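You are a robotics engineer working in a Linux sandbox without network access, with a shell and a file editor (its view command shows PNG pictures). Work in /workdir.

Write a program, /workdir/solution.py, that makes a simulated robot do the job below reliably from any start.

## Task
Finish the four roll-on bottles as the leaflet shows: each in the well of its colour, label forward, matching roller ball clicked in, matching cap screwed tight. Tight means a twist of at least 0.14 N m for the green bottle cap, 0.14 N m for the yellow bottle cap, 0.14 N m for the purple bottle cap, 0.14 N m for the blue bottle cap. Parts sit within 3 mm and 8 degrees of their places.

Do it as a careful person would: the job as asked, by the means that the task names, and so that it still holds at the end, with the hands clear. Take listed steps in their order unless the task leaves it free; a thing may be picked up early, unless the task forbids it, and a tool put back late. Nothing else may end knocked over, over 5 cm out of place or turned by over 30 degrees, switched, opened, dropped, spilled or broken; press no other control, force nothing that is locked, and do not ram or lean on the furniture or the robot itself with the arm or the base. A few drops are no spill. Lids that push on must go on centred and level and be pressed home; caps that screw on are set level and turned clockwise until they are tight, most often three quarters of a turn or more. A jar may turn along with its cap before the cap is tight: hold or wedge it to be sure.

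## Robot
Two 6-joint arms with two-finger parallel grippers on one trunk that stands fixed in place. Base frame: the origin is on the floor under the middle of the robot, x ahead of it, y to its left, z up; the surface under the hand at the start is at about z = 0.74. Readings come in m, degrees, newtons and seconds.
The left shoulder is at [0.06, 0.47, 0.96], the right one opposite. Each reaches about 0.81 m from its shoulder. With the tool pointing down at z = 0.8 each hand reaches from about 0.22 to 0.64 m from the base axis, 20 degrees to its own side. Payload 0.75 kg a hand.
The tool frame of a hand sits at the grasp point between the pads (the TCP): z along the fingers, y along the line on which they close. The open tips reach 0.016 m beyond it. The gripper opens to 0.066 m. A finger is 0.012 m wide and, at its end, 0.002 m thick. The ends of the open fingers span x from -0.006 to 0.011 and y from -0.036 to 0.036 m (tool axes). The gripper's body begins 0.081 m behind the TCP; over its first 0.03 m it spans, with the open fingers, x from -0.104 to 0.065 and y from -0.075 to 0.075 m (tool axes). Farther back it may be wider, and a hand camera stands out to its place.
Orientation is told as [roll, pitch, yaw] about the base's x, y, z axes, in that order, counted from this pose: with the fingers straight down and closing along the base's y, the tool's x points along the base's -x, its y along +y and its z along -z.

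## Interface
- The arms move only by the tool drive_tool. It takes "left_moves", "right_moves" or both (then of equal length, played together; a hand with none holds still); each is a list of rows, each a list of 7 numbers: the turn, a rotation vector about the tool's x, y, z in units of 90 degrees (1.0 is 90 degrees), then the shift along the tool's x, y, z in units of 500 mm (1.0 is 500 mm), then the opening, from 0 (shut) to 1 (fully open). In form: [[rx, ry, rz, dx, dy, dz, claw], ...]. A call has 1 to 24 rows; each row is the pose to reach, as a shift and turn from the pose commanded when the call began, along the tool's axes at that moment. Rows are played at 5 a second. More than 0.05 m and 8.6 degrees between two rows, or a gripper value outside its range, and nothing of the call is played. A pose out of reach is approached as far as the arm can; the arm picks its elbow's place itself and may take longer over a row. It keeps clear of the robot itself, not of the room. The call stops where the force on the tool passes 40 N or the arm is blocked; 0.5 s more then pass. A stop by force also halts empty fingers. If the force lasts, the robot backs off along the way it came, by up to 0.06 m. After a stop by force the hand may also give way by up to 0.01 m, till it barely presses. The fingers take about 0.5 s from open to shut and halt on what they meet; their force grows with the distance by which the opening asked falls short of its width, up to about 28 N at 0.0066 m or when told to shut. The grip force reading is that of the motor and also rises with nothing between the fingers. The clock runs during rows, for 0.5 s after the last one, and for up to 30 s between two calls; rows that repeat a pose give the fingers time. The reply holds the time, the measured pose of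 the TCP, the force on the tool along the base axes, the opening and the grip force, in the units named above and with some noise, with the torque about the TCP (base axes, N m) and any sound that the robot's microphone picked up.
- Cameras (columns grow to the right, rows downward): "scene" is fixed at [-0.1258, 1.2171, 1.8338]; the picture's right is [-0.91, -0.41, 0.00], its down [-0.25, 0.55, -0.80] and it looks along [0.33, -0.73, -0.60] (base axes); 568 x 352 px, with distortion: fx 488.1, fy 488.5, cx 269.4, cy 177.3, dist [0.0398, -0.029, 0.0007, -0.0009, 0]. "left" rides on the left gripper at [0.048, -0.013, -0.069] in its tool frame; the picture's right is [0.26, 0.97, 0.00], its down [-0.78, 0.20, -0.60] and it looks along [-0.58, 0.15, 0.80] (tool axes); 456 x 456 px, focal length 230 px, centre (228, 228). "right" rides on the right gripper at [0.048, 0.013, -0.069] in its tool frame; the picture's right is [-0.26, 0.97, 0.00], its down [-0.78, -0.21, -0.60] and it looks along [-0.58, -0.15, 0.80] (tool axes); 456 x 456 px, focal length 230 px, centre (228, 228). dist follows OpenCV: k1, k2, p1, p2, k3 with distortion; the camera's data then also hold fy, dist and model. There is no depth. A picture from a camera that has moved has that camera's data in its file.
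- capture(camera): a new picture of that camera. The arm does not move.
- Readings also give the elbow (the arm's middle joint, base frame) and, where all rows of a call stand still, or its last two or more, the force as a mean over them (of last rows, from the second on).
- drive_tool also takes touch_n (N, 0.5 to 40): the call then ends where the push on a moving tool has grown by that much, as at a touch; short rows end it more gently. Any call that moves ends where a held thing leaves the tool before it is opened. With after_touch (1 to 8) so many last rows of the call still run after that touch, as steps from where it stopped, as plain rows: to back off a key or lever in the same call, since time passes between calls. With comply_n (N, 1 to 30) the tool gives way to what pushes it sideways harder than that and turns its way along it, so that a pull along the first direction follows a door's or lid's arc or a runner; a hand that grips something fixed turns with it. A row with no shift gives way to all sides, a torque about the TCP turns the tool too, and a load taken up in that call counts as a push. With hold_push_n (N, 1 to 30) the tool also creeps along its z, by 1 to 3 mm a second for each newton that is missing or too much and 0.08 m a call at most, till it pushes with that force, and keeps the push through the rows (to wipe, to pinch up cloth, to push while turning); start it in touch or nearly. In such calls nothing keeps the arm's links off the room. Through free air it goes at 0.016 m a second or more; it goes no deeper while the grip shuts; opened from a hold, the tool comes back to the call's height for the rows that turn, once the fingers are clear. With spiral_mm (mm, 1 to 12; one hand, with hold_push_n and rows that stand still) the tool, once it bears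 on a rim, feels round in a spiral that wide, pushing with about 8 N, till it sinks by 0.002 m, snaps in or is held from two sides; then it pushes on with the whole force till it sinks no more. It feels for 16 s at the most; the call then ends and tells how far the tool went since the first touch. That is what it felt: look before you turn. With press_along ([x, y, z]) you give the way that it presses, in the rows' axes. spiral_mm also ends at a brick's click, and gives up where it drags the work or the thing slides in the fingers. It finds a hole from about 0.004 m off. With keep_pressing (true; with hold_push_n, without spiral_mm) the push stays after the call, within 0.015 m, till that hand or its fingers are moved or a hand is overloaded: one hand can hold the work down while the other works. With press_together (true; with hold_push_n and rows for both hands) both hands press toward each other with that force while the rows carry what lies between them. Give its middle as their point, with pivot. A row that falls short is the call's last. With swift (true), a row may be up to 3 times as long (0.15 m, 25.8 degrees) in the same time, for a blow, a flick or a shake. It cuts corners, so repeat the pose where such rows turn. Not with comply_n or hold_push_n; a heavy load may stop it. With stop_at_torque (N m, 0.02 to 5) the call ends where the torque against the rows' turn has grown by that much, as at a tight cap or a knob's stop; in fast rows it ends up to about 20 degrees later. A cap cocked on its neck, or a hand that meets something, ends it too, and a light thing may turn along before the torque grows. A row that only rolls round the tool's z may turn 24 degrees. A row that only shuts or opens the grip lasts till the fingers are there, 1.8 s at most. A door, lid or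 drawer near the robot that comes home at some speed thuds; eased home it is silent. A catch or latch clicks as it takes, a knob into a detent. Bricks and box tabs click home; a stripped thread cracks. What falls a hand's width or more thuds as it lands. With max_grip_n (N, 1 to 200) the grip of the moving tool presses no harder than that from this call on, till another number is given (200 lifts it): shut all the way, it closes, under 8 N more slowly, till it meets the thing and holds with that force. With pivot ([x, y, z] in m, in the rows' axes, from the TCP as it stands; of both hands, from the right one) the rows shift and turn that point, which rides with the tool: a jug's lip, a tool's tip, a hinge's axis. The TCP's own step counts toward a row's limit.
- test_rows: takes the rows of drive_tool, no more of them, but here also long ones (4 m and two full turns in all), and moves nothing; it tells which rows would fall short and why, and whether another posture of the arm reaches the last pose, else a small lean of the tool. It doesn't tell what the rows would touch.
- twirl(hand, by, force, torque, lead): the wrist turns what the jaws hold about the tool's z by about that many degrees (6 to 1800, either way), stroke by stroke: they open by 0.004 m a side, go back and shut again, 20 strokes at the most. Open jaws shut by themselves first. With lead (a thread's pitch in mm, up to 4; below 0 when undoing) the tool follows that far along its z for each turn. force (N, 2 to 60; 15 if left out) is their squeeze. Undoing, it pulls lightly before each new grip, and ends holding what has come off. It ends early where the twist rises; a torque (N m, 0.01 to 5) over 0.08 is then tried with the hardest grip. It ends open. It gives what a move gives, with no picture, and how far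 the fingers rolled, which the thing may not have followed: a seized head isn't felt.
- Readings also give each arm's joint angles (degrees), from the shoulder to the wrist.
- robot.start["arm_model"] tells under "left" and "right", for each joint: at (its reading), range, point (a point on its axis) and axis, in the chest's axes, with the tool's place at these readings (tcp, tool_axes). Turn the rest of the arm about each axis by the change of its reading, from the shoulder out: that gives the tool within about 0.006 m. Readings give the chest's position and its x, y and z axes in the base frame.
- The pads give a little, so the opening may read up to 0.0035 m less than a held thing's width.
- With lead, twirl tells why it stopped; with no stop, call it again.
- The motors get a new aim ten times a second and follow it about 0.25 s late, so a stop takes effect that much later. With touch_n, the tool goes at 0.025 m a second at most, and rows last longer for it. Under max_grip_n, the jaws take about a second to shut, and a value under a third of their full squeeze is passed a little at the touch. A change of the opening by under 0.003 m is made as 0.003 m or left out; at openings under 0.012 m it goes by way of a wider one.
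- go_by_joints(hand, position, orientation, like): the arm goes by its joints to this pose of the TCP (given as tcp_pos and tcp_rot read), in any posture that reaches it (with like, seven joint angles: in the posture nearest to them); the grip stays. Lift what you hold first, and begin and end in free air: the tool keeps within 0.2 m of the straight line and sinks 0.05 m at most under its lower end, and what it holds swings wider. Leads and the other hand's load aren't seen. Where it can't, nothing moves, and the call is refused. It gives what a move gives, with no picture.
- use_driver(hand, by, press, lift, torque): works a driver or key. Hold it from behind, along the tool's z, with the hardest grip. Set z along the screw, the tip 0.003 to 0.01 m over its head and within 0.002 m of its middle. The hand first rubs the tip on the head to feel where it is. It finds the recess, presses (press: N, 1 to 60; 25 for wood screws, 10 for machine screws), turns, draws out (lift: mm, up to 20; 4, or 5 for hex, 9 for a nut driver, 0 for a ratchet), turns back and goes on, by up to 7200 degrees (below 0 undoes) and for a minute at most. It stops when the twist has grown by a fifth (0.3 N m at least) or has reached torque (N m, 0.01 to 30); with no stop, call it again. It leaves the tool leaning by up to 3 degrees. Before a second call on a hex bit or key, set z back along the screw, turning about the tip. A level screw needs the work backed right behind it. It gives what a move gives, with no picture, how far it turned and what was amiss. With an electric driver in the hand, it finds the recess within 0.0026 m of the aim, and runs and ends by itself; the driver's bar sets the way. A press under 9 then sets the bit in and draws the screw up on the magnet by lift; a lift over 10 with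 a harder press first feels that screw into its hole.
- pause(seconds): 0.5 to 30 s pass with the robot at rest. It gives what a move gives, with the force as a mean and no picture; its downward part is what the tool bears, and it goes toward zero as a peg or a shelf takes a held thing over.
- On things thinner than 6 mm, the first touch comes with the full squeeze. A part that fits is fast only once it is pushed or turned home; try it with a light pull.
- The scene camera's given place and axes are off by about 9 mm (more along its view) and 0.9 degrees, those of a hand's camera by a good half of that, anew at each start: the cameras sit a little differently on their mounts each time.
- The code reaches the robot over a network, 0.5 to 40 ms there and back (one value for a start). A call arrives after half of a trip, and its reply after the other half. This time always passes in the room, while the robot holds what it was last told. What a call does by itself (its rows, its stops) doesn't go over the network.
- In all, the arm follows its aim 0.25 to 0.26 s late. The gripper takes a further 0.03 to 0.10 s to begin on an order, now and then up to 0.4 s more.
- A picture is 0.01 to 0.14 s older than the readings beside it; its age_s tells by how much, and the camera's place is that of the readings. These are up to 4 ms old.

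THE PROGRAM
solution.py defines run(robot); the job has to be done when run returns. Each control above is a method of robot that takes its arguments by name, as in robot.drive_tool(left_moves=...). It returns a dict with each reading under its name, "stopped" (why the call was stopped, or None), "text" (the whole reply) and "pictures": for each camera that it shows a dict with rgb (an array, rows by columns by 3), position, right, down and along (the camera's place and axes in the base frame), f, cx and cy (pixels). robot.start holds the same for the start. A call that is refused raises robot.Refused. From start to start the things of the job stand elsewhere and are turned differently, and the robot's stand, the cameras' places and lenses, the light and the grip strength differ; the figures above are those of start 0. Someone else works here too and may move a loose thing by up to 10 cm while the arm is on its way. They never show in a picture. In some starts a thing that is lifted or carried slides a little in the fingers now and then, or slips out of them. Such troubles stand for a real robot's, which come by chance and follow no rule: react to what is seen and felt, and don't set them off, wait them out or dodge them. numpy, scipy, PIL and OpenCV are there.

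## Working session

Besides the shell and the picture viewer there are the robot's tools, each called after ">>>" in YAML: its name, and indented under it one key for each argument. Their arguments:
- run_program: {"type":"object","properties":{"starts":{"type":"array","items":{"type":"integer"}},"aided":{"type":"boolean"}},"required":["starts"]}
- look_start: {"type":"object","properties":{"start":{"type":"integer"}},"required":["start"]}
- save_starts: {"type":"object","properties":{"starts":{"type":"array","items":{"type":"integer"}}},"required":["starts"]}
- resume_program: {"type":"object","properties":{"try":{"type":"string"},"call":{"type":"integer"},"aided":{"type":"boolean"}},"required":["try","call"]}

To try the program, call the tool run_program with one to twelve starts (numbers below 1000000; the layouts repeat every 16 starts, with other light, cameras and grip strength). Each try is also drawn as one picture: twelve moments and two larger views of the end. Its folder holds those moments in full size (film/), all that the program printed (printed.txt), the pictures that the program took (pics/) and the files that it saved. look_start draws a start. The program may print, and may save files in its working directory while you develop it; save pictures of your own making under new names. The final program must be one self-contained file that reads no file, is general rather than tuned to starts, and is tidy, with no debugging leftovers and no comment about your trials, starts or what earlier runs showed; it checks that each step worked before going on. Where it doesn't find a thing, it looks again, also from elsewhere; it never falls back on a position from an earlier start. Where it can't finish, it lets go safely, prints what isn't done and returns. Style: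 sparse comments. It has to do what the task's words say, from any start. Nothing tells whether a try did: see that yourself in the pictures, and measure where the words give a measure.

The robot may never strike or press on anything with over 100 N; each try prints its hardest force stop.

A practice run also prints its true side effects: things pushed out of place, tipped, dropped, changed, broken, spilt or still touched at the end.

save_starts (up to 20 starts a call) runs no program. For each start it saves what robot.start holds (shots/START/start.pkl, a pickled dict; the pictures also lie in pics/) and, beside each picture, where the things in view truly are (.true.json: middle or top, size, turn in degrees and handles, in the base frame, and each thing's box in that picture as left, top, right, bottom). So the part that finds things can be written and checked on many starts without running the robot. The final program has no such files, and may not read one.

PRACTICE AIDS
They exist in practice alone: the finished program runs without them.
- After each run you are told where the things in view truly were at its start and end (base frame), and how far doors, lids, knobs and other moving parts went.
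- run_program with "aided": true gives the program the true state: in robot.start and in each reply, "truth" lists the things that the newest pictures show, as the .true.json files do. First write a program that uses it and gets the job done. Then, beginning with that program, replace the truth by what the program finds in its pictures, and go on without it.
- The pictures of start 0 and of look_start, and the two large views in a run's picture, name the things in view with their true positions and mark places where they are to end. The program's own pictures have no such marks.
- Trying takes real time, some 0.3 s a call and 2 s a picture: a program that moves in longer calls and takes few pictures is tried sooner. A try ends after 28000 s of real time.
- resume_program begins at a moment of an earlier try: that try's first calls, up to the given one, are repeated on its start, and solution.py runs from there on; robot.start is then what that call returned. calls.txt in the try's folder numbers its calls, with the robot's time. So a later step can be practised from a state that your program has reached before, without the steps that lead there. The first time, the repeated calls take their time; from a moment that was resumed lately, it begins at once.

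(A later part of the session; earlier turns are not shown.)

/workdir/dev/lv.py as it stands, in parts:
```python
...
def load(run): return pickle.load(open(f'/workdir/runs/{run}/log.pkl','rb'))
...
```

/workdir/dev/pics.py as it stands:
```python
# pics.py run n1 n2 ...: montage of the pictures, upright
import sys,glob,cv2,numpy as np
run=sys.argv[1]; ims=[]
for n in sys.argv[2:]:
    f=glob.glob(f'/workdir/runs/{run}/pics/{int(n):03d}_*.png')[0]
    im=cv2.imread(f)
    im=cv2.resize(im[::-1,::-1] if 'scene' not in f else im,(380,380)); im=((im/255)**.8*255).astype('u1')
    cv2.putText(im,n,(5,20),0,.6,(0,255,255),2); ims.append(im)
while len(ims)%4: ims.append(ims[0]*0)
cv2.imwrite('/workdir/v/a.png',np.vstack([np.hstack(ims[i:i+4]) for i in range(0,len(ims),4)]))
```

```bash
cd /workdir && python3 - <<'E'
import glob,os,json,numpy as np
run='runs/030_start1034'
calls=[l.split() for l in open(run+'/calls.txt')]
caps=[c for c in calls if c[3]=='capture']
fs=sorted(glob.glob(run+'/pics/*_*.png'),key=lambda f:int(os.path.basename(f).split('_')[0]))
fs=fs[len(fs)-len(caps):]
for c,f in zip(caps,fs):
    if 260<float(c[1])<720:
        j=json.load(open(f[:-4]+'.json'))
        p=np.array(j['position']);a=np.array(j['along'])
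        t=(p[2]-0.80)/-a[2]
        print(c[0],c[1],os.path.basename(f),np.round(p,3),np.round(p+t*a,3)[:2])
E
grep -n "def put_aside" -A32 solution.py
```

```text
177 272.9 206_left.png [0.409 0.021 0.855] [0.575 0.043]
179 278.4 208_left.png [0.274 0.265 0.831] [0.395 0.254]
181 279.6 210_left.png [0.272 0.269 0.803] [0.282 0.267]
186 284.0 215_left.png [0.271 0.269 0.822] [0.356 0.257]
189 291.1 219_left.png [0.494 0.187 0.949] [0.548 0.172]
203 314.6 234_left.png [0.397 0.187 0.887] [0.386 0.193]
205 315.9 236_left.png [0.398 0.186 0.859] [0.391 0.191]
210 320.2 241_left.png [0.396 0.187 0.876] [0.386 0.193]
213 327.1 245_left.png [0.443 0.1   0.863] [-0.098 -0.063]
225 342.4 257_left.png [0.443 0.101 0.883] [-0.205 -0.095]
228 349.6 261_left.png [0.383 0.007 0.879] [ 0.382 -0.005]
234 356.4 267_left.png [0.381 0.009 0.889] [ 0.381 -0.003]
236 357.6 269_left.png [0.382 0.007 0.862] [ 0.382 -0.002]
241 361.8 274_left.png [0.381 0.008 0.878] [ 0.38  -0.003]
244 369.9 278_left.png [0.441 0.102 0.865] [-0.139 -0.069]
259 393.1 294_right.png [ 0.49  -0.208  0.878] [ 0.545 -0.197]
261 394.3 296_right.png [ 0.489 -0.207  0.849] [ 0.523 -0.201]
266 398.5 301_right.png [ 0.49  -0.209  0.868] [ 0.538 -0.2  ]
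268 403.7 303_right.png [ 0.386 -0.16   0.865] [ 0.339 -0.147]
275 416.4 311_right.png [ 0.348 -0.126  0.888] [ 0.356 -0.144]
277 417.6 313_right.png [ 0.347 -0.128  0.861] [ 0.354 -0.141]
282 421.8 318_right.png [ 0.345 -0.13   0.876] [ 0.352 -0.146]
285 429.0 321_right.png [0.441 0.048 0.86 ] [ 0.153 -0.05 ]
300 451.4 337_right.png [ 0.334 -0.029  0.884] [ 0.318 -0.034]
302 452.6 339_right.png [ 0.335 -0.025  0.86 ] [ 0.324 -0.028]
307 456.8 344_right.png [ 0.335 -0.027  0.874] [ 0.32  -0.031]
310 464.1 348_right.png [0.43  0.022 0.868] [-0.189  0.037]
325 483.3 363_right.png [ 0.307 -0.154  0.818] [ 0.343 -0.2  ]
328 493.1 367_right.png [ 0.38  -0.236  0.89 ] [ 0.375 -0.216]
330 494.4 369_right.png [ 0.38  -0.237  0.861] [ 0.377 -0.223]
335 498.6 374_right.png [ 0.38  -0.236  0.88 ] [ 0.376 -0.218]
337 502.5 376_right.png [ 0.376 -0.018  0.876] [ 0.363 -0.007]
345 519.5 385_left.png [ 0.286 -0.015  0.84 ] [0.408 0.001]
347 520.7 387_left.png [ 0.287 -0.015  0.811] [ 0.322 -0.01 ]
352 525.1 392_left.png [ 0.286 -0.015  0.827] [ 0.369 -0.004]
355 532.8 395_left.png [0.5   0.189 0.968] [0.563 0.173]
373 556.4 414_left.png [0.428 0.184 0.899] [0.73  0.226]
375 560.9 416_left.png [0.493 0.173 0.942] [0.601 0.2  ]
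414 641.3 457_left.png [0.427 0.184 0.893] [0.705 0.22 ]
416 645.8 460_left.png [ 0.292 -0.061  0.818] [ 0.346 -0.072]
420 657.4 464_right.png [ 0.379 -0.06   0.875] [ 0.409 -0.111]
422 658.6 466_right.png [ 0.377 -0.062  0.848] [ 0.396 -0.094]
427 663.4 471_right.png [ 0.382 -0.062  0.866] [ 0.409 -0.106]
429 667.9 473_right.png [ 0.356 -0.095  0.866] [ 0.377 -0.055]
436 681.9 481_left.png [0.376 0.027 0.838] [ 0.373 -0.078]
438 683.1 483_left.png [0.375 0.029 0.811] [ 0.374 -0.001]
443 687.5 488_left.png [0.375 0.027 0.827] [ 0.374 -0.047]
446 694.4 491_left.png [0.49  0.134 0.969] [0.553 0.118]
465 719.0 511_left.png [0.421 0.131 0.897] [0.72  0.172]
1754:    def put_aside(self, arm):
1755-        """Puts the held thing down wherever there is room."""
1756-        thing = arm.held
1757-        self.feel_in_hand(arm, arm.look())
1758-        around, back = Obstacles(self.world, [thing]), inv(arm.grasp)
1759-        spots = [resting(thing.kind, *spot, yaw, stance) for stance in (0, 1)
1760-                 for spot in free_spots(self.world, around, thing.kind, stance) for yaw in HEADINGS]
1761-        _, spot = cheapest(spots, lambda T: posture_cost(arm, T @ back) + 4 * (abs(T[2, 2] - spots[0][2, 2]) > 0.5),
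1762-                           lambda T: around.cost(T @ back, arm.width + WIDER_TO_LEAVE), 200)
1763-        self.put_down(arm, arm.taken_from if spot is None else spot)
1764-
1765-    def finish(self):
1766-        """Sets down what the hands still hold, and takes them clear."""
1767-        for arm in self.arms:
1768-            if arm.held:
1769-                self.busy = arm
1770-                drop = clearance(arm.tool @ arm.grasp, np.vstack(BODIES[arm.held.kind]))
1771-                with contextlib.suppress(Stopped):
1772-                    arm.follow(arm.line(arm.tool, shifted(arm.tool, -drop * UP)), touch_n=10)
1773-                self.let_go(arm)
1774-        self.park()
1775-
1776-    def fetch(self, thing):
1777-        """Takes the thing so that it can be seated, by way of the table if need be; returns the arm."""
1778-        detour = 2.5
1779-        for _ in range(8):
1780-            if thing.state == 'held':
1781-                return next(arm for arm in self.arms if arm.held is thing)
1782-            if thing.state == 'lost':
1783-                self.find(thing)
1784-            self.look_round()
1785-            self.examine(thing)
1786-            arm, grip, spot = Planner(self.world, thing).choose(detour)
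```

```bash
cd /workdir && python3 dev/pics.py 030_start1034 245 257 261 267 278 321 348 395 416 457 491 511; sed -n 213,258p runs/030_start1034/calls.txt | tr '\n' ';'
```

```text
213 327.1 s capture;214 328.4 s drive_tool;215 329.3 s drive_tool;216 330.3 s drive_tool;217 331.4 s drive_tool;218 332.3 s drive_tool;219 333.3 s drive_tool;220 335.2 s drive_tool;221 336.6 s drive_tool;222 337.9 s drive_tool;223 340.4 s drive_tool;224 342.4 s drive_tool;225 342.4 s capture;226 348.1 s drive_tool;227 349.6 s drive_tool;228 349.6 s capture;229 351.3 s drive_tool;230 352.4 s drive_tool;231 353.3 s drive_tool;232 354.8 s drive_tool;233 356.4 s drive_tool;234 356.4 s capture;235 357.6 s drive_tool;236 357.6 s capture;237 358.8 s drive_tool;238 359.7 s drive_tool;239 360.7 s drive_tool;240 361.8 s drive_tool;241 361.8 s capture;242 367.5 s drive_tool;243 369.9 s drive_tool;244 369.9 s capture;245 371.1 s drive_tool;246 372.1 s drive_tool;247 373.0 s drive_tool;248 373.9 s drive_tool;249 375.1 s drive_tool;250 376.0 s drive_tool;251 377.0 s drive_tool;252 377.9 s drive_tool;253 379.8 s drive_tool;254 381.8 s drive_tool;255 382.5 s drive_tool;256 383.8 s drive_tool;257 389.5 s drive_tool;258 393.1 s drive_tool;
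```

View /workdir/v/a.png

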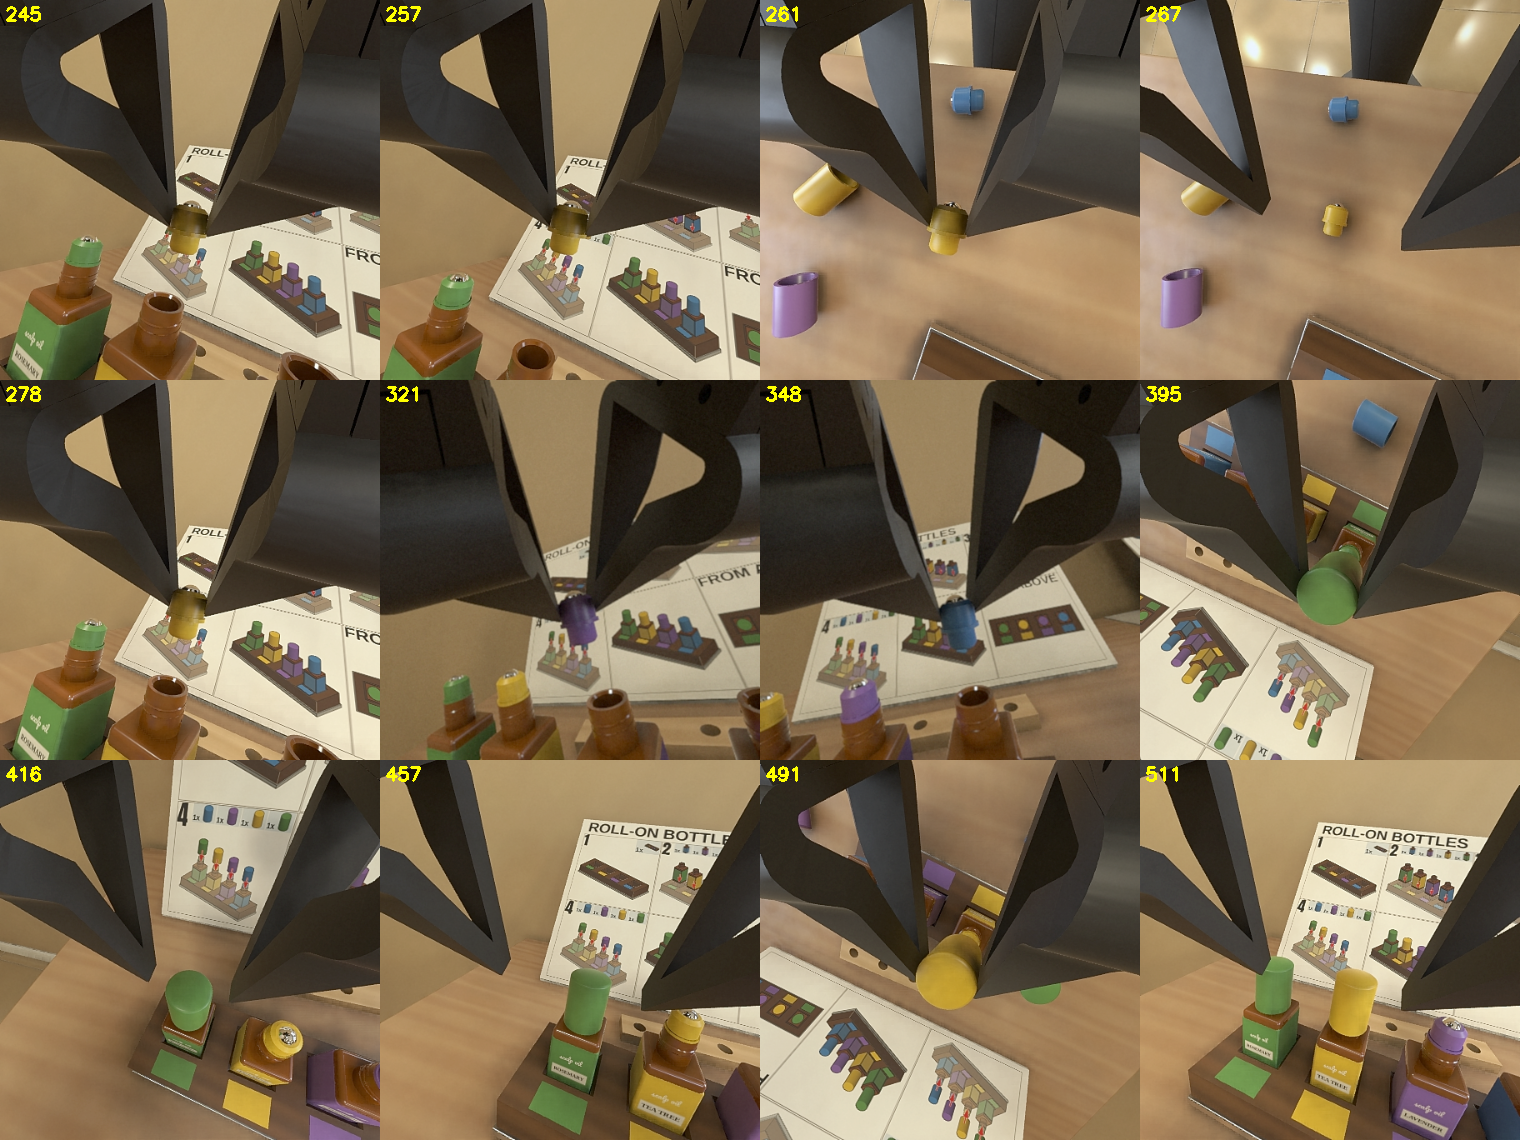

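View /workdir/runs/030_start1035/film.png

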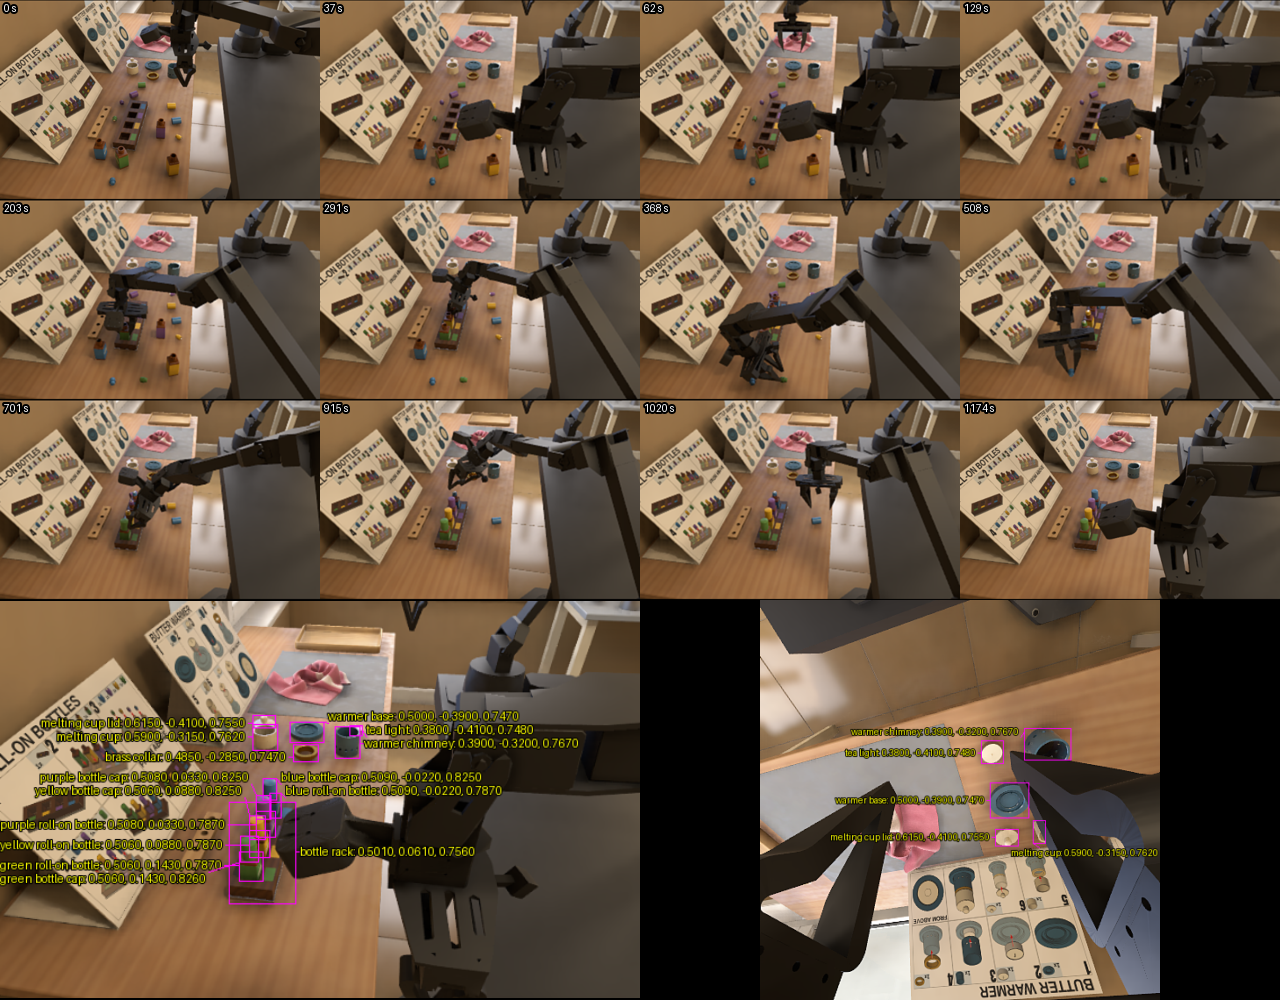

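```bash
cd /workdir && grep -n "#" solution.py; sed -n 1,22p solution.py; cmp solution.py runs/030_start1037/solution.py && echo "same file as tried"; for r in runs/027_* runs/028_* runs/030_*; do echo "$(basename $r): $(tr '\n' '|' < $r/printed.txt)"; done
```

```text
28:# ---------------------------------------------------------------- geometry
136:# ---------------------------------------------------------------- kinematics
174:# ---------------------------------------------------------------- pictures
409:# ---------------------------------------------------------------- the things
431:# How a thing can rest on the table, as the height of its middle and its tilt; the usual way comes first.
639:# ---------------------------------------------------------------- the table and the arms' errors
929:# ---------------------------------------------------------------- an arm
1092:# ---------------------------------------------------------------- room to move
1308:# ---------------------------------------------------------------- choosing grips
1534:# ---------------------------------------------------------------- looking, taking and putting down
1798:# ---------------------------------------------------------------- the job
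"""Finishes four roll-on bottles: bottles into the rack, rollers clicked in, caps screwed tight."""
import contextlib
import itertools

import cv2
import numpy as np
from scipy.spatial.transform import Rotation

COLOURS = ('green', 'yellow', 'purple', 'blue')
TABLE = 0.74
MM = 0.001
DEG = np.pi / 180
UP = np.array([0., 0., 1.])


class Trouble(Exception):
    """A step did not work."""


class Changed(Trouble):
    """A thing is not where it was."""

same file as tried
027_start1012: All four bottles are finished.|
027_start1013: All four bottles are finished.|
027_start1014: All four bottles are finished.|
027_start1015: the blue roller does not go onto its seat|the blue cap has moved|All four bottles are finished.|
027_start1016: All four bottles are finished.|
027_start1017: All four bottles are finished.|
027_start1018: All four bottles are finished.|
027_start1019: the green roller has moved|All four bottles are finished.|
028_start1020: All four bottles are finished.|
028_start1021: All four bottles are finished.|
028_start1022: All four bottles are finished.|
028_start1023: the green roller has moved|All four bottles are finished.|
028_start1024: the green roller has moved|the green roller has moved|All four bottles are finished.|
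028_start1025: the purple bottle slipped out of the fingers|the blue bottle slipped out of the fingers|All four bottles are finished.|
028_start1026: All four bottles are finished.|
028_start1027: the green cap has moved|the yellow cap has moved|All four bottles are finished.|
030_start1028: the yellow roller has moved|All four bottles are finished.|
030_start1029: All four bottles are finished.|
030_start1030: All four bottles are finished.|
030_start1031: the blue cap has moved|All four bottles are finished.|
030_start1032: All four bottles are finished.|
030_start1033: All four bottles are finished.|
030_start1034: the yellow roller does not click in|All four bottles are finished.|
030_start1035: the green roller has moved|All four bottles are finished.|
030_start1036: All four bottles are finished.|
030_start1037: All four bottles are finished.|
```

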